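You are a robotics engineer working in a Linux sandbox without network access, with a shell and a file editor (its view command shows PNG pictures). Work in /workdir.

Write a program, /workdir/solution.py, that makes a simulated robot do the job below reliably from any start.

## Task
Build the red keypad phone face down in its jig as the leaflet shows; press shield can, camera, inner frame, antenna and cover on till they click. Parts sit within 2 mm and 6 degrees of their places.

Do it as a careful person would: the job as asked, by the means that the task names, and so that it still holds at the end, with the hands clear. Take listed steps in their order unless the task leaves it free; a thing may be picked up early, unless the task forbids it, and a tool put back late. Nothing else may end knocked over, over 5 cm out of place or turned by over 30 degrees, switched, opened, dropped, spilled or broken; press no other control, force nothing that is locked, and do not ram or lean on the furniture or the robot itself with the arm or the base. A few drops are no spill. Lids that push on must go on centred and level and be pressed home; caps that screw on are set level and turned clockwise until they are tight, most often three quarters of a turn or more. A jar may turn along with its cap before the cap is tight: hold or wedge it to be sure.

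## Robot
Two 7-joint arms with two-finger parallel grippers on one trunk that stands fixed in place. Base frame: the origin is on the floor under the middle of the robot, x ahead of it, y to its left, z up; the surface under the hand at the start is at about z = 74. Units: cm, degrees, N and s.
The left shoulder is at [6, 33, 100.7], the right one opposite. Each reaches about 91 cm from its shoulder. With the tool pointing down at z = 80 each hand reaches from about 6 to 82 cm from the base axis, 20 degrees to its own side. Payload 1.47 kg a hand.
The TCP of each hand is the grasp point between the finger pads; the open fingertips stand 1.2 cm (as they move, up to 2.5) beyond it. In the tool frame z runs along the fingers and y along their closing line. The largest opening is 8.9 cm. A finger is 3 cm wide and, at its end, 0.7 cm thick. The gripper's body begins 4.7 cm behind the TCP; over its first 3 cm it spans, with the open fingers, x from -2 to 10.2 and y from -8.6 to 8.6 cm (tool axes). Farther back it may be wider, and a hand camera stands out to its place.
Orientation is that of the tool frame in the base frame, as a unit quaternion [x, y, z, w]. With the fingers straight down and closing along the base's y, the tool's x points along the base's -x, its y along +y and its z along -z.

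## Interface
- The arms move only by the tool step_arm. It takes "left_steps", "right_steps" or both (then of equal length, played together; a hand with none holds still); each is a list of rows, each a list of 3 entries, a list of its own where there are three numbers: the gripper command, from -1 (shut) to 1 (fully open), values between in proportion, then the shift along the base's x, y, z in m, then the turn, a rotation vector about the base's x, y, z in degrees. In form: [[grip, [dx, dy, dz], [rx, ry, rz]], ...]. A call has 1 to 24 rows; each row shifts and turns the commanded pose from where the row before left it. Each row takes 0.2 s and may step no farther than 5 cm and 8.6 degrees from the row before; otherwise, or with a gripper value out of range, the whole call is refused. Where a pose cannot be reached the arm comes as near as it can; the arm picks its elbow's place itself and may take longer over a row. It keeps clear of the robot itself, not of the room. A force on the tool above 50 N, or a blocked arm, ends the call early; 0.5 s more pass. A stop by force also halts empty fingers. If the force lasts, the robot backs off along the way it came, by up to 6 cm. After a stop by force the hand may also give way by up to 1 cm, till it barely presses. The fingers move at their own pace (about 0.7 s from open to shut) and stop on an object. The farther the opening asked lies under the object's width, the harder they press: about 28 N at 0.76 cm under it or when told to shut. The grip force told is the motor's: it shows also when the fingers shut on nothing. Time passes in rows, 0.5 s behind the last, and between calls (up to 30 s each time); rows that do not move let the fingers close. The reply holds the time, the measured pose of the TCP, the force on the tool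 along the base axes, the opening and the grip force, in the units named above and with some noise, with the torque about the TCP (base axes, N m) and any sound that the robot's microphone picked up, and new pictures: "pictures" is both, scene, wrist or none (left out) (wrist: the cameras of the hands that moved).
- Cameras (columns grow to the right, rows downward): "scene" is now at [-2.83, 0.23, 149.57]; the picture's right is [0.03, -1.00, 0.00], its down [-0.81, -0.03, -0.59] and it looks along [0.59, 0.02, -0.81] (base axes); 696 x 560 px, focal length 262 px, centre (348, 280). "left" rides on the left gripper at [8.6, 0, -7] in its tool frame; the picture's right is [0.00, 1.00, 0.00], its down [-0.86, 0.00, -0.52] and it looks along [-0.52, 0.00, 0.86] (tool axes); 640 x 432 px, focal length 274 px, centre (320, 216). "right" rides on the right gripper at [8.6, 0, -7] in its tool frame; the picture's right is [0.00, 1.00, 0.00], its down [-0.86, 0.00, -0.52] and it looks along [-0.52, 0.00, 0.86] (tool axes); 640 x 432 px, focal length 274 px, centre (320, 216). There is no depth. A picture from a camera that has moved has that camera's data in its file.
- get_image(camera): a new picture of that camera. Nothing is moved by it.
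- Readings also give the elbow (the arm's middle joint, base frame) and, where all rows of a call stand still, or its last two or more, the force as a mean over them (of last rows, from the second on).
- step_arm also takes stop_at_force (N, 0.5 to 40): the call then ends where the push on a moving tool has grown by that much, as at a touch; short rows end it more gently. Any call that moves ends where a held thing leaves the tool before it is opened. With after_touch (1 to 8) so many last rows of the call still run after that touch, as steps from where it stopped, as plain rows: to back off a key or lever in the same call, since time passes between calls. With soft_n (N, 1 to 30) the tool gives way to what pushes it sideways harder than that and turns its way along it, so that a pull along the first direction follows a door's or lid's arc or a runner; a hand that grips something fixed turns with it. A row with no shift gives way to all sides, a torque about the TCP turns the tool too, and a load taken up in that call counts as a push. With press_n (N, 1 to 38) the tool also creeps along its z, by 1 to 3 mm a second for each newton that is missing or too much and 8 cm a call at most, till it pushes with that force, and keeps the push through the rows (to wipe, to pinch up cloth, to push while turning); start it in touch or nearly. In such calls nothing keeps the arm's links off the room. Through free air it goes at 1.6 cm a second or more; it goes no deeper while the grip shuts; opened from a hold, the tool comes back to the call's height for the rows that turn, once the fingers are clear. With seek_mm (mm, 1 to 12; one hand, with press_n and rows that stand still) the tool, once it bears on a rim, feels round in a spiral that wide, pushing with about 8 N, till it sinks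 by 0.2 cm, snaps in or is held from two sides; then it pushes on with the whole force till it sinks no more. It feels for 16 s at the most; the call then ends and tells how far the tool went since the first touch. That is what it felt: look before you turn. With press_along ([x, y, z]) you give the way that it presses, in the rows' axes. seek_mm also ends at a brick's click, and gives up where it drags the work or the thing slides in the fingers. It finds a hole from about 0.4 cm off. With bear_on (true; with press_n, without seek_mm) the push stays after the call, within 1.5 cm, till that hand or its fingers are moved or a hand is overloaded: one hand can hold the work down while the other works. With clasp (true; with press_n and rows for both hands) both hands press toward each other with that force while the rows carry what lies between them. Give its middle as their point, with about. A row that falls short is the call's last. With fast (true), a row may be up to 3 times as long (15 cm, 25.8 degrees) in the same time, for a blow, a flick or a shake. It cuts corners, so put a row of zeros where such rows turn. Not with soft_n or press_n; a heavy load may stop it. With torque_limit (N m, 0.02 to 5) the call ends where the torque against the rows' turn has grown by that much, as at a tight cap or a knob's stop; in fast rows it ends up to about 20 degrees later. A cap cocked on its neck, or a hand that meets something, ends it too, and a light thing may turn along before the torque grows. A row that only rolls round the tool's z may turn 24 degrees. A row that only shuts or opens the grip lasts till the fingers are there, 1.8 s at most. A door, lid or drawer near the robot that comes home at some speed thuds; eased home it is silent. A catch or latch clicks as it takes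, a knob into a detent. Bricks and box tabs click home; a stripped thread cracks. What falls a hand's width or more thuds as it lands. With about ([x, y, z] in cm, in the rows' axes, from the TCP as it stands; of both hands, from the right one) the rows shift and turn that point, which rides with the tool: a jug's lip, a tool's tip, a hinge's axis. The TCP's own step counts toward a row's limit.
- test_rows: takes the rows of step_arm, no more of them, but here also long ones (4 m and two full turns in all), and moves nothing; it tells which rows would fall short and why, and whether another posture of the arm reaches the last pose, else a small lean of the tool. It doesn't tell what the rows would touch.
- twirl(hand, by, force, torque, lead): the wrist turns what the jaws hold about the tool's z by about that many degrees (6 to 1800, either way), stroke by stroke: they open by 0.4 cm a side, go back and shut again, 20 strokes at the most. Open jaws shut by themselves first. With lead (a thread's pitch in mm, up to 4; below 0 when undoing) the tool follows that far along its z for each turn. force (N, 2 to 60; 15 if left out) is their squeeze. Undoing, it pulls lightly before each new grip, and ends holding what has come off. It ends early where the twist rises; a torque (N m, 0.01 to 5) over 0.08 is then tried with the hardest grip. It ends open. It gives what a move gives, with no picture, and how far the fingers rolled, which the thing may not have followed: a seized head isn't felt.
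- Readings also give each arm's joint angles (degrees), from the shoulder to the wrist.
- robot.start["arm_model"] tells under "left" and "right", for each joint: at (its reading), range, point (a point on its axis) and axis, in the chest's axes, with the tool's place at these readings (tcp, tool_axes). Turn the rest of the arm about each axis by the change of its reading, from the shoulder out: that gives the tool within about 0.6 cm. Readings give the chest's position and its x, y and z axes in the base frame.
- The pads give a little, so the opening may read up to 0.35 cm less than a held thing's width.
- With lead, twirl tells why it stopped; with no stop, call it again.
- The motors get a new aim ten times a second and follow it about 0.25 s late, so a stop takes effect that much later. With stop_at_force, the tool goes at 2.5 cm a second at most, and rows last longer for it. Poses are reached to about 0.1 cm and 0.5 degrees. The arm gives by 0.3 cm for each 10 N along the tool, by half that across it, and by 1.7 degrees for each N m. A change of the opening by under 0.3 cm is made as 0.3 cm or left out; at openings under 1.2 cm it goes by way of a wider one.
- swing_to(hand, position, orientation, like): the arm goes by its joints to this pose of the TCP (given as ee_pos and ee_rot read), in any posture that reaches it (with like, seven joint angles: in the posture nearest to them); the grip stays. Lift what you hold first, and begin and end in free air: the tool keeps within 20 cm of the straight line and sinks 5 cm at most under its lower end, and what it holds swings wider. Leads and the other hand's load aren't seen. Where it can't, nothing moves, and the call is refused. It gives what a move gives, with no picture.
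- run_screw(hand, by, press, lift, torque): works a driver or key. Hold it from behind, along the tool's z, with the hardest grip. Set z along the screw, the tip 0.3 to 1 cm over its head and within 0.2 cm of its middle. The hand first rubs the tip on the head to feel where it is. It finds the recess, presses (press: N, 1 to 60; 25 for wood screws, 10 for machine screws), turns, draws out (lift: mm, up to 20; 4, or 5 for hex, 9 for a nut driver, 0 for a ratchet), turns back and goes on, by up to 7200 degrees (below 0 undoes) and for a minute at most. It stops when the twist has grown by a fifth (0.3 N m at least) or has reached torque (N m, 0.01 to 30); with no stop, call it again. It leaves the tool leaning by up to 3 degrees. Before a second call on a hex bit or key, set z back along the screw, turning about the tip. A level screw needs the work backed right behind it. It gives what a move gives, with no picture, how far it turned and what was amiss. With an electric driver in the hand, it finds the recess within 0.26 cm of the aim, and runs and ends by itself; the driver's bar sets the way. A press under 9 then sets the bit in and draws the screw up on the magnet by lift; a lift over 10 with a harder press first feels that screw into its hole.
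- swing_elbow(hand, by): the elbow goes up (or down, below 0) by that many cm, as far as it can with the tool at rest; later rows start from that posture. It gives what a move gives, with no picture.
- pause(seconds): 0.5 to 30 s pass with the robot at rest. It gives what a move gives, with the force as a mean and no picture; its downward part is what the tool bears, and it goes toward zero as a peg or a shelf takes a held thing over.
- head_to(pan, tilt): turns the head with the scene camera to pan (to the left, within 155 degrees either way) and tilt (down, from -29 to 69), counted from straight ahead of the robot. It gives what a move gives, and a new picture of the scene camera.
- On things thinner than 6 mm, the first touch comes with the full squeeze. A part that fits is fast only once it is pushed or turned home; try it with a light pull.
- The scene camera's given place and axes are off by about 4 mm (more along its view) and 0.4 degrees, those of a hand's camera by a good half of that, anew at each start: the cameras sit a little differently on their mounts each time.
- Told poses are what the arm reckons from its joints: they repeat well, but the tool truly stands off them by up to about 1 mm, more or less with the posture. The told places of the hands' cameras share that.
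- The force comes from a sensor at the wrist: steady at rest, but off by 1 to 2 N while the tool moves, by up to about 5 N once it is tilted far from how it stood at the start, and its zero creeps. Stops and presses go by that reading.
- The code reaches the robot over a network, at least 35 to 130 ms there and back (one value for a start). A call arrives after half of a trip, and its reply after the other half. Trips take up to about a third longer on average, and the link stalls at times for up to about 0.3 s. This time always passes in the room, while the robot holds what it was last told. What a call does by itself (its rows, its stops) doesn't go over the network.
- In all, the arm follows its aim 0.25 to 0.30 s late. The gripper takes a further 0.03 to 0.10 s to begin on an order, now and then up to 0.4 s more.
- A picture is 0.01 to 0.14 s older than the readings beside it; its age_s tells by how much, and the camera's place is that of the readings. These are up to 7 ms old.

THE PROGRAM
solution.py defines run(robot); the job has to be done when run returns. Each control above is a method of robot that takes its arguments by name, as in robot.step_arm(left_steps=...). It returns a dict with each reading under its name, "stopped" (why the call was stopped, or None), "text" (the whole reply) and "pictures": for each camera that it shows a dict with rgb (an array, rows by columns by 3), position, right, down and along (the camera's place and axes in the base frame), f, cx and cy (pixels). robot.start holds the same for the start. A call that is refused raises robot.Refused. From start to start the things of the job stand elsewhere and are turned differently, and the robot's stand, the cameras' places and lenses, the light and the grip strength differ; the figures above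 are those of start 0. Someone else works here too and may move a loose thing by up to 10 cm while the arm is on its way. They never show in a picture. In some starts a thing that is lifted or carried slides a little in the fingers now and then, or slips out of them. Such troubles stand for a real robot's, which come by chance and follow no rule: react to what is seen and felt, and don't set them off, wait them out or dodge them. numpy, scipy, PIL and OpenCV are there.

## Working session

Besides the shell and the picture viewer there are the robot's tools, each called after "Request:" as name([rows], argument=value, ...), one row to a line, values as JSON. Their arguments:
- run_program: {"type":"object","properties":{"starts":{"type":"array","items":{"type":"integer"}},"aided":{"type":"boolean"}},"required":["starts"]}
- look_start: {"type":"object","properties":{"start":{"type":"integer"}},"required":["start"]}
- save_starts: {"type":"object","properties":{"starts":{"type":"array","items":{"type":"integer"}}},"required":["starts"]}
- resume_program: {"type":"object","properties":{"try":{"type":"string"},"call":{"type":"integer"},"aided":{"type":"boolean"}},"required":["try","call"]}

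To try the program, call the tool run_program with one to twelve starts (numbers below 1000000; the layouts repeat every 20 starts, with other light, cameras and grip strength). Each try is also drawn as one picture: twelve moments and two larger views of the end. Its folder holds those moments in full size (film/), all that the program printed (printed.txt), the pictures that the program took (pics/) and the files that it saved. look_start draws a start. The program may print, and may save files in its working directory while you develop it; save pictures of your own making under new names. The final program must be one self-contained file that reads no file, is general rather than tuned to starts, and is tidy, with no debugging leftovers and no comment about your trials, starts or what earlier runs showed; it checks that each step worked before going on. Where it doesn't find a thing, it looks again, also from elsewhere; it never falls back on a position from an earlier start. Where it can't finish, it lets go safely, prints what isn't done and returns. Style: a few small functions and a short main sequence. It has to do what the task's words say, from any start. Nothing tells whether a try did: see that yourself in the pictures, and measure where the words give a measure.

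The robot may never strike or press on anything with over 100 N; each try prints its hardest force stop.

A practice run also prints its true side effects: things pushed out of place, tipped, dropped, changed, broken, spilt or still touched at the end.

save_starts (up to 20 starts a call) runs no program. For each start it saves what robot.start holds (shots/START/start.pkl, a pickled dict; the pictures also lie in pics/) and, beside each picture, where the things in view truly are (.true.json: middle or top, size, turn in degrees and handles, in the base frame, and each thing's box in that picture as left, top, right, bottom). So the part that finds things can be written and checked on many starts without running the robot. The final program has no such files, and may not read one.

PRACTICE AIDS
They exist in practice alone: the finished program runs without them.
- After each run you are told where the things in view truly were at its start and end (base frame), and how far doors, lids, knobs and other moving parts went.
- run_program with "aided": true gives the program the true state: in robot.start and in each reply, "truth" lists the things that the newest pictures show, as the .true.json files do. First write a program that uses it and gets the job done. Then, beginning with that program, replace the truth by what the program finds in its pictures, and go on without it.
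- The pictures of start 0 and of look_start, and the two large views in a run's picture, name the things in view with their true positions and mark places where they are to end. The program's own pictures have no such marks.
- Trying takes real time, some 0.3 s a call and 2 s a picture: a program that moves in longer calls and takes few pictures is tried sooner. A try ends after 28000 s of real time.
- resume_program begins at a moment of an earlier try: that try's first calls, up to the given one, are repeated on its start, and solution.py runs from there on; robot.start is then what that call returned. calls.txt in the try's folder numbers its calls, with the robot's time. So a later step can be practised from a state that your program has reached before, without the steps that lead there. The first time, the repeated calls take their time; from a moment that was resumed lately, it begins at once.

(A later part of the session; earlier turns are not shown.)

```bash
cd /workdir && cat src/c_wfind.py src/d_hand.py src/e_bench.py
```

```text
# ---------------------------------------------------------------- finding things in a picture


def top_view(view, level, scale, spread=1.3):
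    """The level plane below a camera as seen from above: its colours, what of it is seen, and its points."""
    eye = view.camera[:3, 3]
    height = eye[2] - level
    steps = np.arange(-spread * height, spread * height, 1 / scale)
    points = np.stack(np.meshgrid(eye[0] + steps, eye[1] + steps, [level]), axis=-1)[:, :, 0]
    left, top, wide, high = cv2.boundingRect(view.sees(points[::4, ::4]).astype('u1'))
    points = points[4 * top:4 * (top + high) + 1, 4 * left:4 * (left + wide) + 1]
    return view.sample(view.project(points), blur=0.3 * view.focal / height / scale), view.sees(points), points


def blueness(image):
    return (image[..., 2] - image[..., 0]) / (image.mean(axis=-1) + 20)


def find_mat(view):
    """The middle of the largest blue area on the table, or None."""
    image, seen, points = top_view(view, TABLE, 1, 1.6)
    blue = seen & (blueness(image) > 0.19)
    outlines = cv2.findContours(cv2.morphologyEx(blue.astype('u1'), cv2.MORPH_OPEN, np.ones((3, 3))),
                                cv2.RETR_EXTERNAL, cv2.CHAIN_APPROX_NONE)[0]
    outline = max(outlines, key=cv2.contourArea, default=None)
    if outline is None or cv2.contourArea(outline) < 800:
        return None
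    column, row = cv2.minAreaRect(outline)[0]
    return points[round(row), round(column)]


def is_taken(views, points):
    """Which of these points on the mat are seen to be something else than bare mat."""
    seen = np.array([view.sees(points) for view in views])
    blue = [blueness(view.sample(view.project(points))) > np.percentile(blueness(view.rgb[::8, ::8]), 85) / 2
            for view in views]
    return seen.any(axis=0) & ~(seen & blue).any(axis=0)


def grid_on_mat(place, half):
    """Points 0.25 cm apart that fill a rectangle with this middle and half size."""
    steps = [np.linspace(-h, h, int(8 * h) + 1) for h in half]
    return apply(flat((*place[:2, 3], MAT_TOP), yaw_of(place)), np.stack(np.meshgrid(*steps, [0]), axis=-1)[:, :, 0])


def clutter(views, place, half):
    return is_taken(views, grid_on_mat(place, half)).mean()


def layers_of(image):
    """Per pixel: the colour (brightness counts for less than hue), its square, and the direction of an edge."""
    colour = (image - 0.5 * image.mean(axis=2, keepdims=True)) / 100
    dx, dy = (cv2.Sobel(image, -1, *order, scale=1 / 8) for order in ((1, 0), (0, 1)))
    xx, yy, xy = ((one * other).sum(axis=2, keepdims=True) for one, other in ((dx, dx), (dy, dy), (dx, dy)))
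    return np.dstack([colour, (colour ** 2).sum(axis=2), np.dstack([xx - yy, 2 * xy]) / (xx + yy + 64)])


def template(shape, yaw, scale):
    """Weights for the layers and a constant, which add up to 1 for a perfect likeness of the part."""
    half = int(np.linalg.norm(shape.size) / 2 * scale) + 7
    image = np.full((8 * half + 4, 8 * half + 4, 4), (*MAT, 0), 'u1')
    for polygon, colour, _, _ in shape.patches:
        corners = (polygon @ flat((0, 0, 0), yaw)[:2, :2].T * scale + half) * 4 + 1.5
        cv2.fillPoly(image, [np.round(corners).astype('i4')], (*colour, 255))
    image = cv2.resize(image, None, fx=0.25, fy=0.25, interpolation=cv2.INTER_AREA)
    image = cv2.GaussianBlur(image.astype('f4'), (0, 0), 0.7)
    layers, body = layers_of(image[..., :3].copy()), image[..., 3] ** 2
    margin = (cv2.dilate(body, np.ones((11, 11))) > 1000) & (cv2.dilate(body, np.ones((3, 3))) < 1000)
    area = (body / body.sum() + 0.15 * margin / margin.sum()).astype('f4')[..., None]
    edges = layers[..., 4:] / (layers[..., 4:] ** 2).sum()
    return np.dstack([2 * layers[..., :3] * area, -area, edges]), -(layers[..., 3:4] * area).sum()


def best_matches(layers, seen, yaws, weights, constants):
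    """The most promising pixels, found with the mean templates of a few sectors, and their scores by yaw."""
    layers = np.pad(layers, [(weights.shape[1] // 2,) * 2] * 2 + [(0, 0)], 'edge')
    sectors = yaws % 180 // 45
    means = [weights[sectors == sector].mean(axis=0) for sector in set(sectors)]
    rough = np.max([sum(cv2.matchTemplate(layers[..., k:k + 3], mean[..., k:k + 3], cv2.TM_CCORR) for k in (0, 3))
                    for mean in means], axis=0)
    spots = np.unravel_index(np.argsort(np.where(seen, -rough, np.inf), axis=None)[:800], seen.shape)
    windows = sliding_window_view(layers, weights.shape[1:])[spots]
    return spots, windows.reshape(len(windows), -1) @ weights.reshape(len(yaws), -1).T + constants


def sightings(shape, views, level):
    """Level poses of what looks like the part with its top near that level, the best first."""
    scale = np.clip(18 / shape.size.max(), 3, 7)
    yaws = np.arange(0, shape.symmetry or 1, 5 if shape.size.max() > 8 else 10)
    weights, constants = map(np.array, zip(*(template(shape, yaw, scale) for yaw in yaws)))
    found = []
    for view in views:
        image, seen, points = top_view(view, level, scale)
        blue = blueness(image)
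        mat = np.median(image[seen & (blue >= np.percentile(blue[seen], 90) - 0.12)], axis=0)
        layers = layers_of(np.where(seen[..., None], image / (mat + 1), 1) * np.array(MAT, 'f4'))
        spots, scores = best_matches(layers, seen, yaws, weights, constants)
        rays = points[spots] - view.camera[:3, 3]
        slant = (rays[:, :2] ** 2).sum(axis=1) / rays[:, 2] ** 2
        found += zip(scores.max(axis=1) - 0.05 * slant, points[spots], yaws[scores.argmax(axis=1)])
    distinct = []
    for score, point, yaw in sorted(found, key=lambda sighting: -sighting[0]):
        if score > 0.25 and all(np.linalg.norm(point - other[:3, 3]) > 2 for other in distinct):
            distinct.append(flat(point, yaw))
    return distinct


def solids_of(shape):
    return [np.vstack([np.insert(polygon, 2, level, axis=1) for level in (z, z - depth)])
            for polygon, _, z, depth in shape.patches]


def silhouette(shape, place, eye, middle, scale, half):
    """A part's outline as it falls on the level plane through middle, seen from the eye."""
    image = np.zeros((2 * half + 1, 2 * half + 1), 'f4')
    for corners in solids_of(shape):
        rays = apply(place, corners) - eye
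        points = (eye + rays * (middle[2] - eye[2]) / rays[:, 2:] - middle)[:, :2] * scale + half
        cv2.fillConvexPoly(image, cv2.convexHull(np.round(16 * points).astype('i4')), 1, shift=4)
    return image


def resting_poses(shape, middle, levels):
    """The ways in which the camera may lie: upright, on its side, on its lens's rim or on its lens."""
    corners = np.vstack(solids_of(shape))
    for tilt, period in ((0, 90), (90, 360), (117, 360), (178, 90)):
        for yaw in range(0, period, 10):
            place = flat(middle, yaw) @ pose(turn=(0, tilt, 0)) @ pose((0, 0, 0.2))
            yield from (raised(place, level - apply(place, corners)[:, 2].min()) for level in levels)


def fit_block(shape, rough, views, on_mat, scale=20, half=30, span=24):
    """The resting pose whose outline best covers what is not blue (on the mat) or dark, and how well, up to 1."""
    middle, steps = np.r_[rough[:2, 3], MAT_TOP + 0.3], np.arange(-half - span, half + span + 1) / scale
    points = middle + np.stack(np.meshgrid(steps, steps, [0]), axis=-1)[:, :, 0]
    images = [view.sample(view.project(points)) @ np.array((-1, 0, 1) if on_mat else (1, 1, 1), 'f4') for view in views]
    masks = [np.clip((0.63 - image / np.median(image)) / 0.15, -1, 1) for image in images]
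    results = []
    for place in resting_poses(shape, middle, [MAT_TOP] if on_mat else [TABLE, TABLE + 0.3, MAT_TOP]):
        outlines = [silhouette(shape, place, view.camera[:3, 3], middle, scale, half) for view in views]
        _, score, _, at = cv2.minMaxLoc(sum(cv2.matchTemplate(*pair, cv2.TM_CCORR) for pair in zip(masks, outlines)))
        results.append((score, pose((*(np.array(at) - span) / scale, 0)) @ place, score / np.sum(outlines)))
    log('   lies', [(int(r[0]), round(tilt_of(r[1])), int(np.degrees(np.arctan2(r[1][1, 2], r[1][0, 2])))) for r in sorted(results, key=lambda r: -r[0])[:6]])  #dev
    return max(results, key=lambda result: result[0])[1:]


# ---------------------------------------------------------------- a hand

WIDEST, REACH = 8.9, 70
FINGERTIPS = np.array([1.5, 0.7])    # half the size of the shut fingers' end
LEAST_DEPTH = 0.17    # how far the fingertips must reach down an edge for the pads to meet it
FLIP = pose(turn=(0, 180, 0))
POSTURE = [30, -10, -10, 112, -3, 78, -120]


class Trouble(Exception):
    """Something did not go as planned."""


def finger_length(gap):
    """How far the fingertips stand beyond the TCP."""
    return np.interp(gap, (0, 2, 3, 4, 5, 5.6, 7, 8.9), (2.46, 2.55, 2.52, 2.45, 2.33, 2.24, 1.92, 1.25))


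class Hand:
    """An arm. Its place is the TCP's pose, with z up the fingers and x away from the camera."""

    def __init__(self, robot, side):
        self.robot, self.side = robot, side
        self.sign = 1 if side == 'left' else -1
        self.mount, self.opening, self.held_width = np.eye(4), WIDEST, 0
        self.phone = None
        self.read(robot.start)

    def read(self, reply):
        turn = Rotation.from_quat(reply[self.side + '_ee_rot']).as_rotvec(degrees=True)
        self.place = pose(reply[self.side + '_ee_pos'], turn) @ FLIP
        self.gap = reply[self.side + '_finger_gap']
        if self.gap < self.held_width - 0.3:
            self.held_width = 0
            raise Trouble('it slipped out of the fingers')
        return reply

    def stretch(self, place):
        """How far a place lies from the shoulder, seen from above."""
        return np.hypot(place[0, 3] - 6, place[1, 3] - 33 * self.sign)

    def strain(self, place):
        """How far the wrist has to turn for a place: very much, where it would meet its stop."""
        yaw = self.sign * self.terms(place)[3]
        inward = np.degrees(np.arctan2(33 - self.sign * place[1, 3], place[0, 3] - 6))
        return abs(yaw) + 1000 * (yaw < min(-inward - 10, -15))

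    def terms(self, place):
        """Position, yaw within the wrist's range, and lean."""
        yaw = self.sign * ((self.sign * yaw_of(place) + 70) % 360 - 70)
        return np.r_[place[:3, 3], yaw, turn_of(flat((0, 0, 0), -yaw) @ place)]

    def rows(self, targets, stride):
        """Rows that lead from the present place through the targets."""
        rows, before = [], self.place
        for target in targets:
            one, other = self.terms(before), self.terms(target)
            count = 1 + int(max(np.linalg.norm((other - one)[:3]) / stride, np.linalg.norm((other - one)[3:]) / 8))
            for terms in np.linspace(one, other, count + 1)[1:]:
                place = flat(terms[:3], terms[3]) @ pose(turn=terms[4:])
                rows.append([2 * self.opening / WIDEST - 1, list((place - before)[:3, 3] / 100),
                             list(turn_of(place @ inv(before)))])
                before = place
        return rows

    def move(self, *targets, stride=4.0, rest=1, **options):
        rows = self.rows(list(targets) + [targets[-1]] * rest, stride)
        for first in range(0, len(rows), 24):
            reply = self.read(self.robot.step_arm(**{self.side + '_steps': rows[first:first + 24]}, **options))
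            if reply['stopped']:
                if 'stop_at_force' not in options: log('   STOPPED', reply['stopped'])  #dev
                break
        return reply

    def swing(self, target):
        """Goes by the joints, which brings the arm into its usual posture."""
        self.move(at_least(self.place, TABLE + 18))
        quaternion = Rotation.from_matrix((target @ FLIP)[:3, :3]).as_quat()
        self.read(self.robot.swing_to(hand=self.side, position=list(target[:3, 3]), orientation=list(quaternion),
                                      like=POSTURE))

    def park(self):
        self.swing(flat((42, 48 * self.sign, TABLE + 26), 60 * self.sign))

    def travel(self, target):
        """Goes up, across and down to the target."""
        level = max(TABLE + 6.8, target[2, 3])
        self.move(at_least(self.place, level), at_least(target, level), target)
        if not self.is_at(target):
            log('   SHORT', fmt(inv(target) @ self.place))  #dev
            self.swing(at_least(target, TABLE + 18))
            self.move(target)
        if not self.is_at(target):
            raise Trouble('the hand could not get there')

    def is_at(self, target):
        miss = inv(target) @ self.place
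        return np.linalg.norm(miss[:3, 3]) < 0.6 and np.linalg.norm(turn_of(miss)) < 3

    def settle(self, target, within=0.02, tries=10):
        """Lands on the target again and again, until it is hit that closely."""
        self.move(target)
        for attempt in range(tries):
            if np.abs((target - self.place)[:3, 3] / (1, 1, 2)).max() <= within * (1 + attempt / tries):
                break
            self.move(raised(target, 0.3), target)

    def lower(self, target):
        """Goes slowly down to the target, and tells whether it touched something on the way."""
        return bool(self.move(target, stride=0.2, stop_at_force=2.5)['stopped'])

    def feel(self, by=1.8):
        """Goes down till it bears lightly on something, and tells how high the fingertips are then."""
        if not self.lower(raised(self.place, -by)):
            raise Trouble('nothing was felt under the fingers')
        self.move(self.place, rest=3, press_n=4)
        return self.tip_height()

    def press(self, force):
        """Pushes down while it gives way sideways, and tells what was heard."""
        text = self.move(self.place, rest=7, press_n=force, soft_n=1)['text']
        return ' '.join(line for line in text.splitlines() if line.startswith('heard'))

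    def tip_height(self):
        return self.place[2, 3] - finger_length(self.gap)

    def grip(self, opening):
        self.opening, self.held_width = np.clip(opening, 0, WIDEST), 0
        return self.move(self.place)

    def squeeze(self, width):
        """Shuts the jaws in small steps, since fast fingers ride up on a low edge."""
        for opening in np.arange(self.opening, width - 0.3, -0.31)[1:]:
            self.grip(opening)
        self.grip(width - 0.8)

    def lift(self, width, slack=0.0):
        """Takes hold of a thing that is so wide, or up to slack wider, and lifts it."""
        self.squeeze(width)
        log('gap', self.gap, '%.2f' % width)  #dev
        if not width - 0.35 < self.gap < width + slack + 0.35:
            raise Trouble('the fingers missed it')
        self.held_width = self.gap
        self.move(raised(self.place, 1.5), stride=0.8)

    def let_go(self, slack=0.6):
        """Sets down what it still holds, and rises."""
        if self.held_width:
            self.held_width = 0
            self.lower(raised(self.place, -7))
        self.grip(self.gap + slack)
        self.move(raised(self.place, 1.5), stride=0.7)

    def look(self):
        """A view from the hand's camera, in which the fingers block the sight."""
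        picture = self.move(self.place, rest=0, pictures='wrist')['pictures'][self.side]
        tip, half = finger_length(self.gap), self.gap / 2
        blinds = [(self.place, np.array([-3, -9, 4.5]), np.array([3, 9, 20]))]
        for side in (self.place, self.place @ flat((0, 0, 0), 180)):
            blinds += [(side, np.array([-1.6, half - 0.1, -tip - 0.1]), np.array([1.6, half + 0.9, 3])),
                       (side, np.array([-1.6, half, 1.5 - tip]), np.array([1.6, half + 1.6, 6])),
                       (side, np.array([-1.8, half - 1, 4 - tip]), np.array([1.8, 9, 6]))]
        return View(picture, self.mount, blinds, self.place)

    def stereo(self, above, farthest):
        """Views from beside a place, where x stays under farthest, and from the place itself."""
        sides = [above @ pose((x, y * self.sign, 0)) for x in (4.5, 0, -4) for y in (5, -5)]
        side = min(sides, key=lambda place: max(0, self.stretch(place) - REACH, place[0, 3] - farthest))
        views = []
        if not self.held_width:
            self.opening = WIDEST
        for place in (side, above):
            self.travel(place)
            views.append(self.look())
        return views


# ---------------------------------------------------------------- the leaflet


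class Step:
    """A part's top goes to seat in the frame of its base. The jaws take it turned by turn,
    off its middle by offset, and with their tips depth under its top."""

    def __init__(self, name, base, seat, depth, turn=0, offset=(0, 0), clicks=False):
        self.name, self.shape, self.base, self.seat, self.clicks = name, SHAPES[name], base, seat, clicks
        self.depth, self.turn, self.offset = depth, turn, offset


STEPS = [Step('keymat', 'shell', (-2.9, 0, 0.27), 0.45),
         Step('screen', 'shell', (2.1, 0, 0.32), 0.45, turn=90),
         Step('earpiece', 'shell', (5.22, 0, 0.39), 0.42),
         Step('main board', 'shell', (0, 0, 0.52), 0.48),
         Step('shield can', 'main board', (-3.8, 0, 0.3), 0.42, clicks=True),
         Step('camera', 'main board', (4.1, 0, 0.59), 0.44, clicks=True),
         Step('sim card', 'main board', (0.8, 0, 0.07), 0.45),
         Step('motor', 'main board', (3.9, -1.7, 0.61), 0.45, turn=90, offset=(0, -0.6)),
         Step('inner frame', 'main board', (0, 0, 0.49), 0.42, clicks=True),
         Step('antenna', 'inner frame', (5.36, -0.36, 0.46), 0.45, clicks=True),
         Step('loudspeaker', 'inner frame', (-4.4, 0.4, 0.45), 0.42),
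         Step('battery', 'inner frame', (-0.03, 0, 0.52), 0.42),
         Step('cover', 'inner frame', (0, 0, 0.73), 0.8, clicks=True)]


# ---------------------------------------------------------------- the work place

MAT_MIDDLE, MAT_SIZE = np.array([-4, 0]), np.array([32, 68])    # in the phone's frame
JIG_WIDTH = 7.8
SURVEYS = ([(-10, 19), (5, 19), (-10, -19), (5, -19)],
           [(-14, 5), (-3, 31), (9, 10), (-14, -5), (-3, -31), (9, -10)])


class Bench:
    """The two hands, the mat, where the parts lay at first, and where those in the phone now sit."""

    def __init__(self, robot):
        self.robot, self.hands, self.active = robot, (Hand(robot, 'left'), Hand(robot, 'right')), None
        self.seats, self.drawn_from = {'shell': np.eye(4)}, None

    def take_stock(self):
        for hand in self.hands:
            hand.park()
        self.mat = look_for_mat(self.robot)
        self.views = self.first_views = self.survey(SURVEYS[0])
        self.stands = [(shape, place) for name, shape in SHAPES.items() if name != 'camera'
                       for place in self.candidates(shape, self.views)[:1]]

    def use(self, hand):
        """Gets the other hand out of the way."""
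        if self.active not in (None, hand):
            self.active.park()
        self.active = hand
        return hand

    def hand_for(self, *places):
        return self.use(min(self.hands, key=lambda hand: max(hand.stretch(place) for place in places)))

    def seat_of(self, step):
        return self.active.phone @ self.seats[step.base] @ flat(step.seat)

    def survey(self, spots):
        views = []
        for x, y in spots:
            hand = self.use(self.hands[y < 0])
            hand.opening = WIDEST
            hand.travel(flat((min(self.mat[0] + x, 62), self.mat[1] + y, TABLE + 19)))
            views.append(hand.look())
        return views

    def candidates(self, shape, views):
        """Where the views may show the part. The black stands of other parts look much like the camera."""
        def is_stand(place):
            return any((np.abs(inv(stand) @ place)[:2, 3] < other.size / 2 + 0.3).all() for other, stand in self.stands)

        return [place for place in sightings(shape, views, TABLE + 1.0 - shape.low[2])
                if shape is not SHAPES['camera'] or not is_stand(place)]

    def search(self, shape):
        """Places to look at for a part: from new views, then from elsewhere."""
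        for spots in SURVEYS:
            yield from self.candidates(shape, self.survey(spots))[:2]

    def stereo(self, above):
        self.views = self.active.stereo(above, farthest=self.mat[0] + 14)
        return self.views


def look_for_mat(robot):
    for pan, tilt in ((0, 50), (0, 38), (25, 50), (-25, 50)):
        middle = find_mat(View(robot.head_to(pan=pan, tilt=tilt)['pictures']['scene']))
        if middle is not None:
            return middle
    raise Trouble('the mat was not found')


def calibrate(bench, hand, shell):
    """Measures the empty shell with this hand, and with it how the camera sits on the hand."""
    shape, play, views = SHAPES['shell'], (0.2, 0.2, 0.2, 0.3, 0.3, 0.3), []
    bench.use(hand)
    for x, y, yaw in ((0, 4, 0), (0, -4, 0), (4, 0, 0), (3, 3, 90), (-3, 3, 90)):
        hand.travel(flat(shell[:3, 3] + (x, y * hand.sign, 5.5), yaw * hand.sign))
        views.append(hand.look())
    shell = fit(shape, shell, views, (0.5, 0.5, 0.3, 0, 0, 3), play, span=16)[0]
    hand.opening = 4.6
    hand.travel(raised(shell, 4.2))
    shell[2, 3] = hand.feel(2.5) - shape.high[2]
    hand.move(raised(hand.place, 2))
    for span in (14, 6, 3, 0):
        shell, share, change = fit(shape, shell, views, (0.5, 0.5, 0, 0, 0, 3), play, span)
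        hand.mount = hand.mount @ change
        for view in views:
            view.camera = view.told @ hand.mount
        log('cal', hand.side, fmt(shell), '%.2f' % share, fmt(hand.mount))  #dev
    hand.phone, hand.opening = shell, WIDEST
    return share > 0.6


def slide_board(bench, shell, to_x):
    """Takes the jig by its near end and slides the whole job board along x. Returns where the shell is then."""
    hand, near_end = bench.hand_for(shell), shell @ pose((-5.5, 0, 0))
    grasp = flat((*near_end[:2, 3], MAT_TOP + 0.15 + finger_length(JIG_WIDTH)), yaw_of(shell))
    hand.opening = WIDEST
    hand.travel(raised(grasp, 2))
    hand.lower(grasp)
    hand.squeeze(JIG_WIDTH)
    for _ in range(4):
        if not hand.move(raised(hand.place, 0.1), pose((to_x - shell[0, 3], 0, 0.2)) @ grasp,
                         stride=0.3, stop_at_force=35)['stopped']:
            break
    moved = hand.place @ inv(grasp) @ shell
    hand.let_go(slack=1.1)
    return flat((*moved[:2, 3], shell[2, 3]), yaw_of(moved))


def find_phone(bench):
    """Measures the shell with both hands. If the farther one cannot reach it, the job board is first drawn near."""
    bench.take_stock()
    for shell in chain(bench.candidates(SHAPES['shell'], bench.views)[:2], bench.search(SHAPES['shell'])):
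        near, far = sorted(bench.hands, key=lambda hand: hand.stretch(shell))
        if not calibrate(bench, near, shell):
            continue
        too_far = far.stretch(near.phone) - 65
        if too_far > 3:
            bench.drawn_from = near.phone[0, 3]
            shell = slide_board(bench, near.phone, bench.drawn_from - too_far)
            bench.take_stock()
            calibrate(bench, near, shell)
        if calibrate(bench, far, near.phone):
            return
    raise Trouble('the shell was not found')
```

```bash
cd /workdir && cat src/f_steps.py src/f_tbad.py src/f_tput.py src/g_main.py
```

```text
# ---------------------------------------------------------------- picking a part up


def width_of(step):
    return step.shape.size[0 if step.turn else 1]


def grasp_for(bench, step, part):
    """One of the part's poses that look the same and the hand's pose in its frame: those that suit the wrist."""
    hand, seat = bench.active, bench.seat_of(step)
    height = finger_length(width_of(step)) - step.depth
    ways = [(part @ flat((0, 0, 0), turn), flat((*step.offset, height), step.turn + flip))
            for turn in range(0, 360, step.shape.symmetry or 10) for flip in (0, 180)]
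    return min(ways, key=lambda way: 1.1 * hand.strain(way[0] @ way[1]) + hand.strain(seat @ way[1]))


def pick(bench, step, part):
    """Takes the part, after letting it find its middle between the jaws. Returns its pose in the hand."""
    hand, width = bench.active, width_of(step)
    part, grasp = grasp_for(bench, step, part)
    hand.opening = width + 0.7
    hand.travel(raised(part @ grasp, 1.5))
    if hand.lower(part @ grasp):
        log('   TOUCHED', fmt(inv(part @ grasp) @ hand.place))  #dev
        hand.settle(raised(at_least(part @ grasp, hand.place[2, 3]), 0.08), within=0.03, tries=3)
        hand.lower(part @ grasp)
    else:
        hand.settle(part @ grasp, within=0.03, tries=5)
    if hand.tip_height() > part[2, 3] - LEAST_DEPTH:
        raise Trouble('something is in the way of the fingers')
    held = inv(hand.place) @ part
    hand.squeeze(width)
    hand.grip(width + 0.4)
    hand.lift(width)
    return held


def fit_loose(shape, start, views):
    """The pose of a loose part at whatever height and either way round, and the share of edges that agree.
    If it does not seem to lie level, it is tried leaning to every side."""
    def best(starts, span, tilt):
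        spread = (0.5, 0.5, 0.5, tilt, tilt, 5 * bool(shape.symmetry))
        return max((fit(shape, start, views, spread, span=span)[:2] for start in starts), key=lambda result: result[1])

    def both_ways(place):
        return [place @ flat((0, 0, 0), turn) for turn in (0, 180)[:1 + (shape.symmetry == 360)]]

    tilt = 4 * (shape.size.max() > 8)
    level = best(both_ways(best([raised(start, z) for z in (-0.4, 0.3)], 10, tilt)[0]), 2, tilt)
    if level[1] > 0.8:
        return level
    pitch, roll = np.minimum(np.degrees(1 / shape.size), 13)
    leans = [(0, 0, 0)] + [turn for k in (-2, -1, 1, 2) for turn in ((k * roll, 0, 0), (0, k * pitch, 0))]
    leaning = best([place for lean in leans for place in both_ways(start @ pose(turn=lean))], 12, 8)
    for _ in range(2):
        leaning = best(both_ways(leaning[0]), 4, 8)
    return max(level, (leaning[0], leaning[1] - 0.08), key=lambda result: result[1])


def measure(bench, step, rough):
    """Looks closely at a loose part, and follows it if it has been moved. Returns its pose or None.
    A camera that has tumbled, or lies at the mat's edge, is first stood up."""
    shape = step.shape
    for _ in range(6):
        hand = bench.hand_for(rough, bench.seat_of(step))
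        above = raised(np.matmul(*grasp_for(bench, step, rough)), 3)
        views = bench.stereo(flat(above[:3, 3]) if step.name == 'camera' else above)
        near = [place for place in bench.candidates(step.shape, views) if apart(place, rough) < 14]
        start = next((place for place in near if apart(place, rough) < 2), rough)
        if step.name == 'camera' and not is_over_jig(hand.phone, start):
            on_mat = way_off_mat(hand.phone, start)[0] < -1.8
            start, share = fit_block(shape, start, views, on_mat)
            log('block', fmt(start), 'tilt %d' % tilt_of(start), '%.2f' % share, truth(step.name)); show('block', shape, start, views)  #dev
            if share > 0.5 and (tilt_of(start) > 10 or not on_mat):
                rough = stand_up(bench, start, on_mat)
                continue
        part, share = fit_loose(shape, start, views)
        log('found', hand.side, fmt(part), 't%d %.2f' % (tilt_of(part), share), truth(step.name)); show('found ' + step.name, shape, part, views)  #dev
        if share > 0.55:
            return part
        if not near or apart(near[0], rough) < 2:
            break
        log('   MOVED', fmt(rough), fmt(near[0]))  #dev
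        rough = near[0]
    return None


def find(bench, step, guesses):
    """The part's pose: at one of the guesses, somewhere else, or after turning it the right way up."""
    views = bench.views
    for rough in chain(guesses[:2], bench.search(step.shape)):
        part = measure(bench, step, rough)
        if part is not None:
            return part
    if step.name not in TUMBLERS:
        raise Trouble('it was not found')
    return turn_up(bench, step, views + bench.survey(SURVEYS[0]))


# ---------------------------------------------------------------- parts that lie badly

TUMBLERS = ('earpiece', 'shield can', 'motor', 'antenna', 'loudspeaker')
SOCKET = (4.1, 0.45, 0.3)    # where the jaws can take the main board's camera socket


def way_off_mat(phone, place):
    """How far a place lies beyond the mat's nearest edge, and the yaw that points out over that edge."""
    at = (inv(phone) @ place)[:2, 3] - MAT_MIDDLE
    axis = np.argmax(np.abs(at) - MAT_SIZE / 2)
    return abs(at[axis]) - MAT_SIZE[axis] / 2, yaw_of(phone) + 90 * axis + 180 * (at[axis] < 0)


def is_over_jig(phone, place):
    return (np.abs(inv(phone) @ place)[:2, 3] < (7.5, JIG_WIDTH / 2)).all()


def free_spot(bench, shape, part):
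    """A place on the mat in front of the jig with room for the part and the fingers."""
    phone = bench.active.phone
    views = [view.behind([(shape, part)]) for view in bench.stereo(flat(phone[:3, 3] + (-14, 0, 10)))]
    spots = [flat((*(phone @ pose((x, y, 0)))[:2, 3], MAT_TOP - shape.low[2]))
             for x in (-13.8, -11, -17) for y in (0, -3, 3, -6, 6)]
    return min(spots, key=lambda spot: round(10 * clutter(views, spot, shape.size / 2 + 0.1)
                                             + clutter(views, spot, shape.size / 2 + 1.8), 2))


def lay_down(hand, held, spot, turn):
    """Carries the part to the spot with the hand turned so, and sets it down."""
    target = pose(spot[:3, 3] - apply(turn, held[:3, 3])) @ turn
    log('   lay at', fmt(inv(hand.phone) @ spot))  #dev
    hand.travel(raised(target, 5))
    hand.move(raised(target, 2.5))
    hand.let_go(slack=1.0)
    return spot


def stand_up(bench, camera, on_mat):
    """Takes the camera with a corner of the fingers and sets it down at a free spot, which it returns.
    One that lies on the mat is tipped back onto its base on the way."""
    hand, middle = bench.active, flat(apply(camera, np.array([0, 0, -0.15])))
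    spot = free_spot(bench, SHAPES['camera'], camera)
    yaw = np.degrees(np.arctan2(camera[1, 2], camera[0, 2])) if on_mat else way_off_mat(hand.phone, camera)[1]
    grasp = middle @ flat((0, 0, finger_length(1.2) - 0.3), yaw + 180) @ pose((-0.8, 0, 0))
    tip_it = on_mat and (inv(hand.phone) @ camera)[0, 3] < 5
    if not tip_it:
        grasp = min(grasp, grasp @ flat((0, 0, 0), 180), key=hand.strain)
    hand.opening = 2.6
    hand.travel(raised(grasp, 2))
    if hand.lower(grasp):
        hand.move(raised(hand.place, 0.08))
    log('   camera reach', fmt(inv(grasp) @ hand.place))  #dev
    held = inv(hand.place) @ middle
    hand.lift(0.85, slack=0.85)
    turn = flat((0, 0, 0), 90 * hand.sign) @ pose(turn=(0, 62, 0)) if tip_it else np.eye(4)
    log('   tipped', tip_it)  #dev
    return lay_down(hand, held, spot, turn)


def shove(hand, shape, part, path):
    """Pushes a part along a path of poses that point ahead. Returns where the part should be then.
    It uses the narrow side of the shut fingertips, whose edge is sharp enough for a card."""
    edge = apply(inv(path[0]) @ part, shape.points[shape.index == 0])
    rear = min(edge[np.abs(edge[:, 1]) < FINGERTIPS[1] + 0.2], key=lambda point: point[0])
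    behind = min((flat((rear[0] - FINGERTIPS[0] - 0.5, 0, rear[2] + finger_length(0) - 0.4), flip) for flip in (0, 180)),
                 key=lambda behind: hand.strain(path[0] @ behind) + hand.strain(path[-1] @ behind))
    hand.opening = 0
    hand.travel(raised(path[0] @ behind, 3.6))
    touched, push = hand.lower(path[0] @ behind), {'stop_at_force': 4}
    height = (hand.place - path[0] @ behind)[2, 3]
    log('SHOVE', fmt(inv(hand.phone) @ path[0]), fmt(inv(path[0]) @ path[-1]), touched, '%.2f' % height)  #dev
    if touched and shape.is_thin:
        hand.move(hand.place, rest=3, press_n=2)
        push = {'stop_at_force': 20, 'press_n': 2}
    elif touched:
        hand.move(raised(hand.place, 0.1))
    if height < 0.5:
        hand.move(*(at_least(place @ pose((0.4, 0, 0)) @ behind, hand.place[2, 3]) for place in path), stride=0.2, **push)
    log('   shoved', fmt(inv(path[-1] @ pose((0.4, 0, 0)) @ behind) @ hand.place))  #dev
    moved = hand.place @ inv(behind) @ pose((-0.4, 0, 0)) @ inv(path[0]) @ part
    hand.move(raised(hand.place, 1.5), stride=0.7)
    return moved


def way_out(shape, part, views):
    """A short path that frees a part: downhill, towards bare mat, and with room for the fingers behind it."""
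    def hindrance(way):
        long, wide = np.abs(apply(inv(way) @ part, shape.points)[:, :2]).max(axis=0)
        ahead = clutter(views, way @ pose((long + 1.5, 0, 0)), (1.5, wide))
        return ahead + clutter(views, way @ pose((-long - 2, 0, 0)), FINGERTIPS) - 6 * way[:3, 0] @ part[:3, 2]

    way = min((flat(part[:3, 3], yaw_of(part) + turn) for turn in range(0, 360, 45)), key=hindrance)
    return [way, way @ pose((2.5, 0, 0))]


def arc(at, heading, length, turn):
    """Places and headings along an arc, as complex numbers."""
    count = 1 + int(abs(length) / 0.38)
    headings = heading * np.exp(1j * np.radians(turn) * np.arange(count + 1) / count)
    return np.array([at + (np.cumsum(headings) - heading) * length / count, headings])


def routes(at, heading):
    """Ways for a card to the mat's edges: some way sideways, then lengthwise and turning square to the edge.
    Places are counted from the mat's middle."""
    for shift, end, way in product(range(-20, 21), (1j, -1j), (0, -90)):
        sideways = arc(at, heading * np.sign(shift), abs(shift), 0)[:, :99 * abs(shift)]
        turn = -np.angle(heading, deg=True) % 90 + way
        bent = arc(at + shift * heading, heading * end, abs(turn) / 9, turn)
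        place, ahead = bent[:, -1]
        to_go = np.abs((ahead.real, ahead.imag)) @ MAT_SIZE / 2 - 0.2 - (place / ahead).real
        if to_go > 0 and all(abs(at.real) < MAT_SIZE[0] / 2 and abs(at.imag) < MAT_SIZE[1] / 2 for at in bent[0]):
            yield sideways, np.c_[bent, arc(place, ahead, to_go, 0)]


def next_push(bench, shape, card):
    """The first stretch of the shortest route that leaves room for the card and the fingers behind it."""
    middle = flat(apply(bench.active.phone, np.r_[MAT_MIDDLE, 0]), yaw_of(bench.active.phone))
    views = [view.behind([(shape, card)]) for view in bench.views + bench.first_views]
    bare = ~is_taken(views, grid_on_mat(middle, MAT_SIZE / 2 - 0.5))
    room = cv2.distanceTransform(bare.astype('u1'), cv2.DIST_L2, 5) / 4

    def poses(leg):
        return [middle @ flat((at.real, at.imag, 0), np.angle(heading, deg=True)) for at, heading in leg.T]

    def tightness(leg, long, wide):
        outline = [x + 1j * y * half for x, half in ((long, wide), (-long, wide), (-long - 3.2, 0.7)) for y in (-1, 0, 1)]
        spots = (leg[0] + np.outer(outline, leg[1])).ravel()
        cells = np.array([spots.imag, spots.real]) * 4 + np.array(room.shape)[:, None] // 2
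        return (np.maximum(0.7 - map_coordinates(room, cells, order=1, mode='nearest'), 0) ** 3).sum()

    def cost(route):
        sideways, lengthwise = route
        stretch = min(hand.stretch(*poses(lengthwise[:, -1:])) for hand in bench.hands)
        return (200 * (tightness(sideways, *shape.size / 2) + tightness(lengthwise, *shape.size[::-1] / 2))
                + (sideways.size + lengthwise.size) / 5 + 5 * sideways.any() + 10 * max(0, stretch - REACH + 3))

    here = inv(middle) @ card
    best = min(routes(complex(*here[:2, 3]), np.exp(1j * np.radians(yaw_of(here)))), key=cost)
    log('ROUTE', fmt(here), best[0].shape, best[1].shape, np.round(best[1][:, -1], 1), '%.1f' % cost(best)); show_route(room, best)  #dev
    return poses(best[0 if best[0].any() else 1][:, :32])


def slide_out(bench, step, card):
    """Pushes the card till one end stands out over the mat's edge. Returns its pose, and where the jaws can take it."""
    shape = step.shape
    for _ in range(7):
        beyond, outward = way_off_mat(bench.active.phone, card)
        askew = (outward - yaw_of(card)) % 180 - 90
        if beyond > -0.55 and abs(askew) < 25:
            return card, flat(card[:3, 3], outward - askew) @ pose((1.75 - beyond, 0, 0))
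        card = find(bench, step, [shove(bench.active, shape, card, next_push(bench, shape, card))])
    raise Trouble('it could not be pushed to the edge of the mat')


def rough_grasps(shape, part, views):
    """Ways to take a part that lies anyhow: the middle between the edges that the jaws meet, and the width there.
    Those with bare mat under the fingers and with both edges at one height come first."""
    ways = []
    for turn in range(0, 180, 90 if shape.symmetry else 30):
        long, wide = shape.size[::-1] if turn == 90 else shape.size
        turned = part @ flat((0, 0, 0), turn)
        across = turned[:3, 1]
        yaw, roll = np.degrees((np.arctan2(-across[0], across[1]), np.arcsin(across[2])))
        for shift in np.linspace(-1, 1, 5):
            height = apply(turned, np.array([shift * long / 2, 0, 0]))[2]
            middle = apply(turned, np.array([shift * max(long / 2, 1.2), 0, 0]))
            place = flat((*middle[:2], height), yaw) @ pose(turn=(roll, 0, 0))
            crowd = max(clutter(views, place @ pose((0, y * (wide / 2 + 0.8), 0)), (1.7, 0.5)) for y in (-1, 1))
            if wide < WIDEST - 0.7 and abs(roll) < 28:
                ways.append((crowd - 0.1 * min(height - MAT_TOP, 0.6) + abs(roll) / 50 + 0.06 * abs(shift), place, wide))
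    return [way[1:] for way in sorted(ways, key=lambda way: way[0])]


def rescue(bench, step, part, home):
    """Takes a dropped part wherever the fingers can reach down beside it, and sets it down at a spot that it returns.
    Where they cannot, it is pushed on a little. Main board and SIM card are too thin to be pinched off the mat,
    so they go back on their stands at home."""
    shape, views = step.shape, bench.views
    ways = rough_grasps(shape, part, views)[:5]
    if step.name == 'main board':
        ways = [(part @ flat(SOCKET, 90), 1.45)]
    if step.name == 'sim card' and part[2, 3] < MAT_TOP + 0.25:
        part, beside = slide_out(bench, step, part)
        ways = [(beside, shape.size[0])]
    hand, spot = bench.active, home if shape.is_thin else free_spot(bench, shape, part)
    for place, width in ways:
        grasp = min((place @ flat((0, 0, finger_length(width)), flip) for flip in (0, 180)), key=hand.strain)
        hand.opening = width + 0.7
        hand.travel(raised(grasp, 2.5))
        hand.move(grasp @ pose((0, 0, 1.2)), grasp @ pose((0, 0, 0.8)))
        hand.lower(grasp @ pose((0, 0, -0.5)))
        log('  reach', fmt(inv(part) @ place), '%.2f' % (inv(grasp) @ hand.place)[2, 3])  #dev
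        if (inv(grasp) @ hand.place)[2, 3] < -LEAST_DEPTH:
            held = inv(hand.place) @ part
            hand.lift(width)
            turns = [flat((0, 0, 0), yaw_of(spot) - yaw_of(held) + flip) for flip in (0, 180)]
            return lay_down(hand, held, spot, min(turns, key=lambda turn: hand.strain(pose(spot[:3, 3]) @ turn)))
    shove(hand, shape, part, way_out(shape, part, views))
    raise Trouble('the fingers could not reach it')


def tumbled(step):
    """The step as it is for a small part that lies on its plain back or flank, with its length along x."""
    (short, long), high, colour = sorted(step.shape.size), -step.shape.low[2], step.shape.patches[0][1]
    back = box(0, 0, long, short, 0.1) if step.shape.symmetry else disc(0, 0, long)
    for outline, depth, symmetry in ((back, high, step.shape.symmetry and 180), (box(0, 0, long, high), short, 180)):
        lying = copy.copy(step)
        lying.shape, lying.turn = Shape(patch(outline, colour, 0, depth), symmetry=symmetry), 90
        yield lying


def roll_over(hand, shape, part):
    """Gives a part that lies along x a quarter turn, by a corner of the fingers, as the hand leans from far over to back."""
    def corner_at(x, z, lean):
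        return (flat((*part[:2, 3], MAT_TOP), 90 * hand.sign) @ pose((x, 0, z), (0, lean, 0))
                @ pose((-FINGERTIPS[0], 0, finger_length(shape.size[0]))))

    hand.opening = shape.size[0] + 1.2
    hand.travel(corner_at(-0.25, 2.5, 66))
    hand.lower(corner_at(-0.25, -0.3, 66))
    hand.move(raised(hand.place, 0.05))
    hand.lift(shape.size[0], slack=0.3)
    hand.travel(corner_at(-shape.low[2] / 2, 3, -27))
    hand.let_go(slack=1.2)


def turn_up(bench, step, views):
    """Looks for a part that has tumbled, and rolls it over at a free spot until its top shows. Returns its pose."""
    for lying in tumbled(step):
        for rough in bench.candidates(lying.shape, views)[:1]:
            part = measure(bench, lying, rough)
            if part is not None:
                spot, hand = rescue(bench, lying, part, part), bench.active
                for _ in range(4):
                    roll_over(bench.use(hand), lying.shape, spot)
                    part = measure(bench, step, spot)
                    if part is not None:
                        return part
    raise Trouble('it was not found')


# ---------------------------------------------------------------- putting it in

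RIM = 0.22    # the height of the ribs round a seat


def measure_base(bench, step, views):
    """Measures what the part goes onto again, if the views show enough of it."""
    hand, names = bench.active, list(bench.seats)
    above = [(SHAPES[name], hand.phone @ bench.seats[name]) for name in names[names.index(step.base) + 1:]]
    views = [view.behind(above) for view in views]
    base, share, _ = fit(SHAPES[step.base], hand.phone @ bench.seats[step.base], views, (0.2, 0.2, 0, 0, 0, 1), span=4)
    log('  base', fmt(inv(hand.phone @ bench.seats[step.base]) @ base), '%.2f' % share)  #dev
    if share < 0.6: show('base ' + step.name, SHAPES[step.base], base, views)  #dev
    if share > 0.55:
        hand.phone = base @ inv(bench.seats[step.base])


def aim(bench, step, held):
    """Measures part and seat in the same pictures. Returns the hand's pose that brings them together."""
    shape = step.shape
    views = bench.stereo(raised(bench.seat_of(step) @ inv(held), 2.6))
    tilt = 2 if shape.size.max() > 4 else 0.7
    spread = (0.15, 0.15, 0.015, tilt, tilt, 1 * bool(shape.symmetry))
    seen, share, _ = fit(shape, held, [views[-1].from_hand()], spread, span=6)
    log('held', fmt(inv(held) @ seen), '%.2f' % share); show('held ' + step.name, shape, seen, [view.from_hand() for view in views])  #dev
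    if share > 0.45:
        held = seen
    measure_base(bench, step, [view.behind([(shape, view.hand @ held)]) for view in views])
    return bench.seat_of(step) @ ERR(step) @ inv(held)


def put(hand, step, target):
    """Lowers the part till it or the fingers touch, and lets go.
    The narrow motor would topple off its socket's rim, so it is felt in while it is held."""
    hand.settle(raised(target, 1.1))
    hand.held_width = 0
    hand.feel()
    height = hand.place[2, 3] - target[2, 3]
    log('down', '%.2f' % height, (hand.place - target)[:2, 3])  #dev
    if step.name == 'motor' and height > 0.13:
        hand.move(hand.place, rest=3, press_n=8, seek_mm=3)
        log('SEEK', (hand.place - target)[:3, 3])  #dev
    elif height > 0.18:
        hand.settle(raised(target, height + 0.06))
    else:
        hand.move(raised(hand.place, 0.03))
    hand.let_go(slack=0.4)


def inspect(bench, step):
    """The part's pose in the frame of its seat. It may lie level or hang on the seat's rim by any side."""
    shape, seat = step.shape, bench.seat_of(step)
    views = bench.stereo(raised(seat, 5))
    pitch, roll = np.degrees(RIM / shape.size)
    starts = [raised(seat, 0.03), raised(seat, RIM)]
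    starts += [seat @ pose((0, 0, RIM / 2 + shape.low[2]), turn) @ pose((0, 0, -shape.low[2]))
               for turn in ((roll, 0, 0), (-roll, 0, 0), (0, pitch, 0), (0, -pitch, 0))]
    spread = (0.3, 0.3, 0.12, max(2, roll / 4), max(2, pitch / 4), 4 * bool(shape.symmetry))
    part, share, _ = max((fit(shape, start, views, spread, span=8) for start in starts),
                         key=lambda result: result[1] - 0.004 * tilt_of(result[0]))
    show('seat ' + step.name, shape, part, views)  #dev
    if step.name not in ('inner frame', 'cover'):
        measure_base(bench, step, [view.behind([(shape, part)]) for view in views])
    log('LOOK', fmt(inv(bench.seat_of(step)) @ part), '%.2f' % share, truth(step.name))  #dev
    if share < 0.45:
        raise Trouble('it was not seen in its place')
    return inv(bench.seat_of(step)) @ part


def touch_top(bench, step, off, spot=(0, 0)):
    """Sets the shut fingertips on the part, and tells how far it stands above its seat there."""
    hand, seat, crest = bench.active, bench.seat_of(step), step.shape.crest
    hand.opening = 0
    top = flat(apply(seat @ off, np.r_[spot, crest]) + (0, 0, finger_length(0)))
    hand.move(raised(hand.place, 1), raised(top, 2), raised(top, 0.6), rest=2)
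    return hand.feel() - crest - seat[2, 3]


def stroke(bench, step, off, in_vain):
    """Draws the part with the fingertips to its seat and on towards where it dips in.
    After strokes that were in vain it is drawn harder and by its high end, and then also in other directions."""
    hand, shape = bench.active, step.shape
    rise = off[2, :2] * shape.size
    if in_vain and np.linalg.norm(rise) > 0.1:
        touch_top(bench, step, off, np.maximum(shape.size / 2 + 0.3 - FINGERTIPS, 0) * rise / np.linalg.norm(rise))
    way = -(apply(off, np.array([0, 0, shape.low[2]]))[:2] + 0.5 * rise)
    way = flat((0, 0, 0), (0, 0, 90, -90, 180)[in_vain % 5])[:3, :2] @ way * (1 + 0.25 / np.linalg.norm(way))
    force = 4 if shape.is_thin else 4 + 4 * min(in_vain, 2)
    hand.move(pose(way) @ hand.place @ flat((0, 0, 0), -yaw_of(off)), stride=0.05, rest=2, press_n=force)
    log('STROKE', in_vain, way[:2], '%.2f' % (hand.tip_height() - shape.crest - bench.seat_of(step)[2, 3]))  #dev


def press_home(hand):
    """Presses straight down, harder and harder, and tells whether the part was heard to click and to stay."""
    heard = ''
    for force in (10, 20, 28, 35):
        if 'snap' not in heard:
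            heard += hand.press(force)
            log('press', force, '%.2f' % hand.tip_height())  #dev
    heard += hand.press(4)
    return heard.rfind('snap') > heard.rfind('pop')


def seat(bench, step):
    """Strokes the part until it looks and feels seated, and presses it on if it has to click."""
    hand, before, in_vain = bench.active, None, 0
    for strokes in range(10):
        off = inspect(bench, step)
        height = touch_top(bench, step, off)
        log('FEEL %.2f' % height)  #dev
        if height < -0.15:
            raise Trouble('it was not felt in its place')
        play = (0.18 if step.clicks else 0.06) + min(0.01 * strokes, 0.02)
        done = height < play and apart(off, np.eye(4)) < 0.25
        if done and step.clicks:
            done = press_home(hand) or (strokes > 0 and height < 0.05)
            height = hand.tip_height() - step.shape.crest - bench.seat_of(step)[2, 3]
            log('after %.2f' % height)  #dev
        if not done:
            in_vain = in_vain + 1 if before is not None and apart(off, before) < 0.12 else 0
            stroke(bench, step, off, in_vain)
        hand.move(raised(hand.place, 1.5), stride=0.7)
        if done:
            hand.phone = raised(hand.phone, np.clip(height / 2, -0.015, 0.015))
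            return
        before = off
    raise Trouble('it did not go into its seat')


def lies_at_seat(bench, step, part):
    off = inv(bench.seat_of(step)) @ grasp_for(bench, step, part)[0]
    return np.linalg.norm(off[:2, 3]) < 0.4 and abs(yaw_of(off)) < 8


def install(bench, step):
    """Fetches a part and seats it. After a mishap it looks for the part again, first under the hand."""
    views, home = bench.first_views, None
    for attempt in range(9):
        try:
            part = find(bench, step, bench.candidates(step.shape, views))
            home = part if home is None else home
            if attempt > 1 or not lies_at_seat(bench, step, part):
                if tilt_of(part) > 6 or apart(part, home) > 1 or attempt % 3 == 2:
                    part = find(bench, step, [rescue(bench, step, part, home)])
                put(bench.active, step, aim(bench, step, pick(bench, step, part)))
            seat(bench, step)
            bench.seats[step.name] = bench.seats[step.base] @ flat(step.seat)
            return
        except Trouble as trouble:
            print(f'{step.name}: {trouble}')
            log('TROUBLE', trouble)  #dev
            bench.active.let_go()
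            views = bench.stereo(flat((*bench.active.place[:2, 3], TABLE + 12)))
    raise Trouble('it could not be put in')


def leave(bench):
    """Lets go, slides the job board back if it was drawn near, and takes the hands away."""
    for hand in bench.hands:
        hand.let_go()
    if bench.drawn_from:
        slide_board(bench, bench.active.phone, bench.drawn_from)
    for hand in bench.hands:
        hand.park()


def run(robot):
    robot = Spy(robot)  #dev
    bench, to_do = Bench(robot), list(STEPS)
    try:
        find_phone(bench)
        while to_do:
            log('=====', to_do[0].name, round(time.time() - DEV['t0']))  #dev
            install(bench, to_do[0])
            to_do.pop(0)
        print('The phone is built.')
    except (Trouble, robot.Refused) as trouble:
        print(f'Stopped at the {to_do[0].name}: {trouble}. Not put in:', ', '.join(step.name for step in to_do))
    leave(bench)
```

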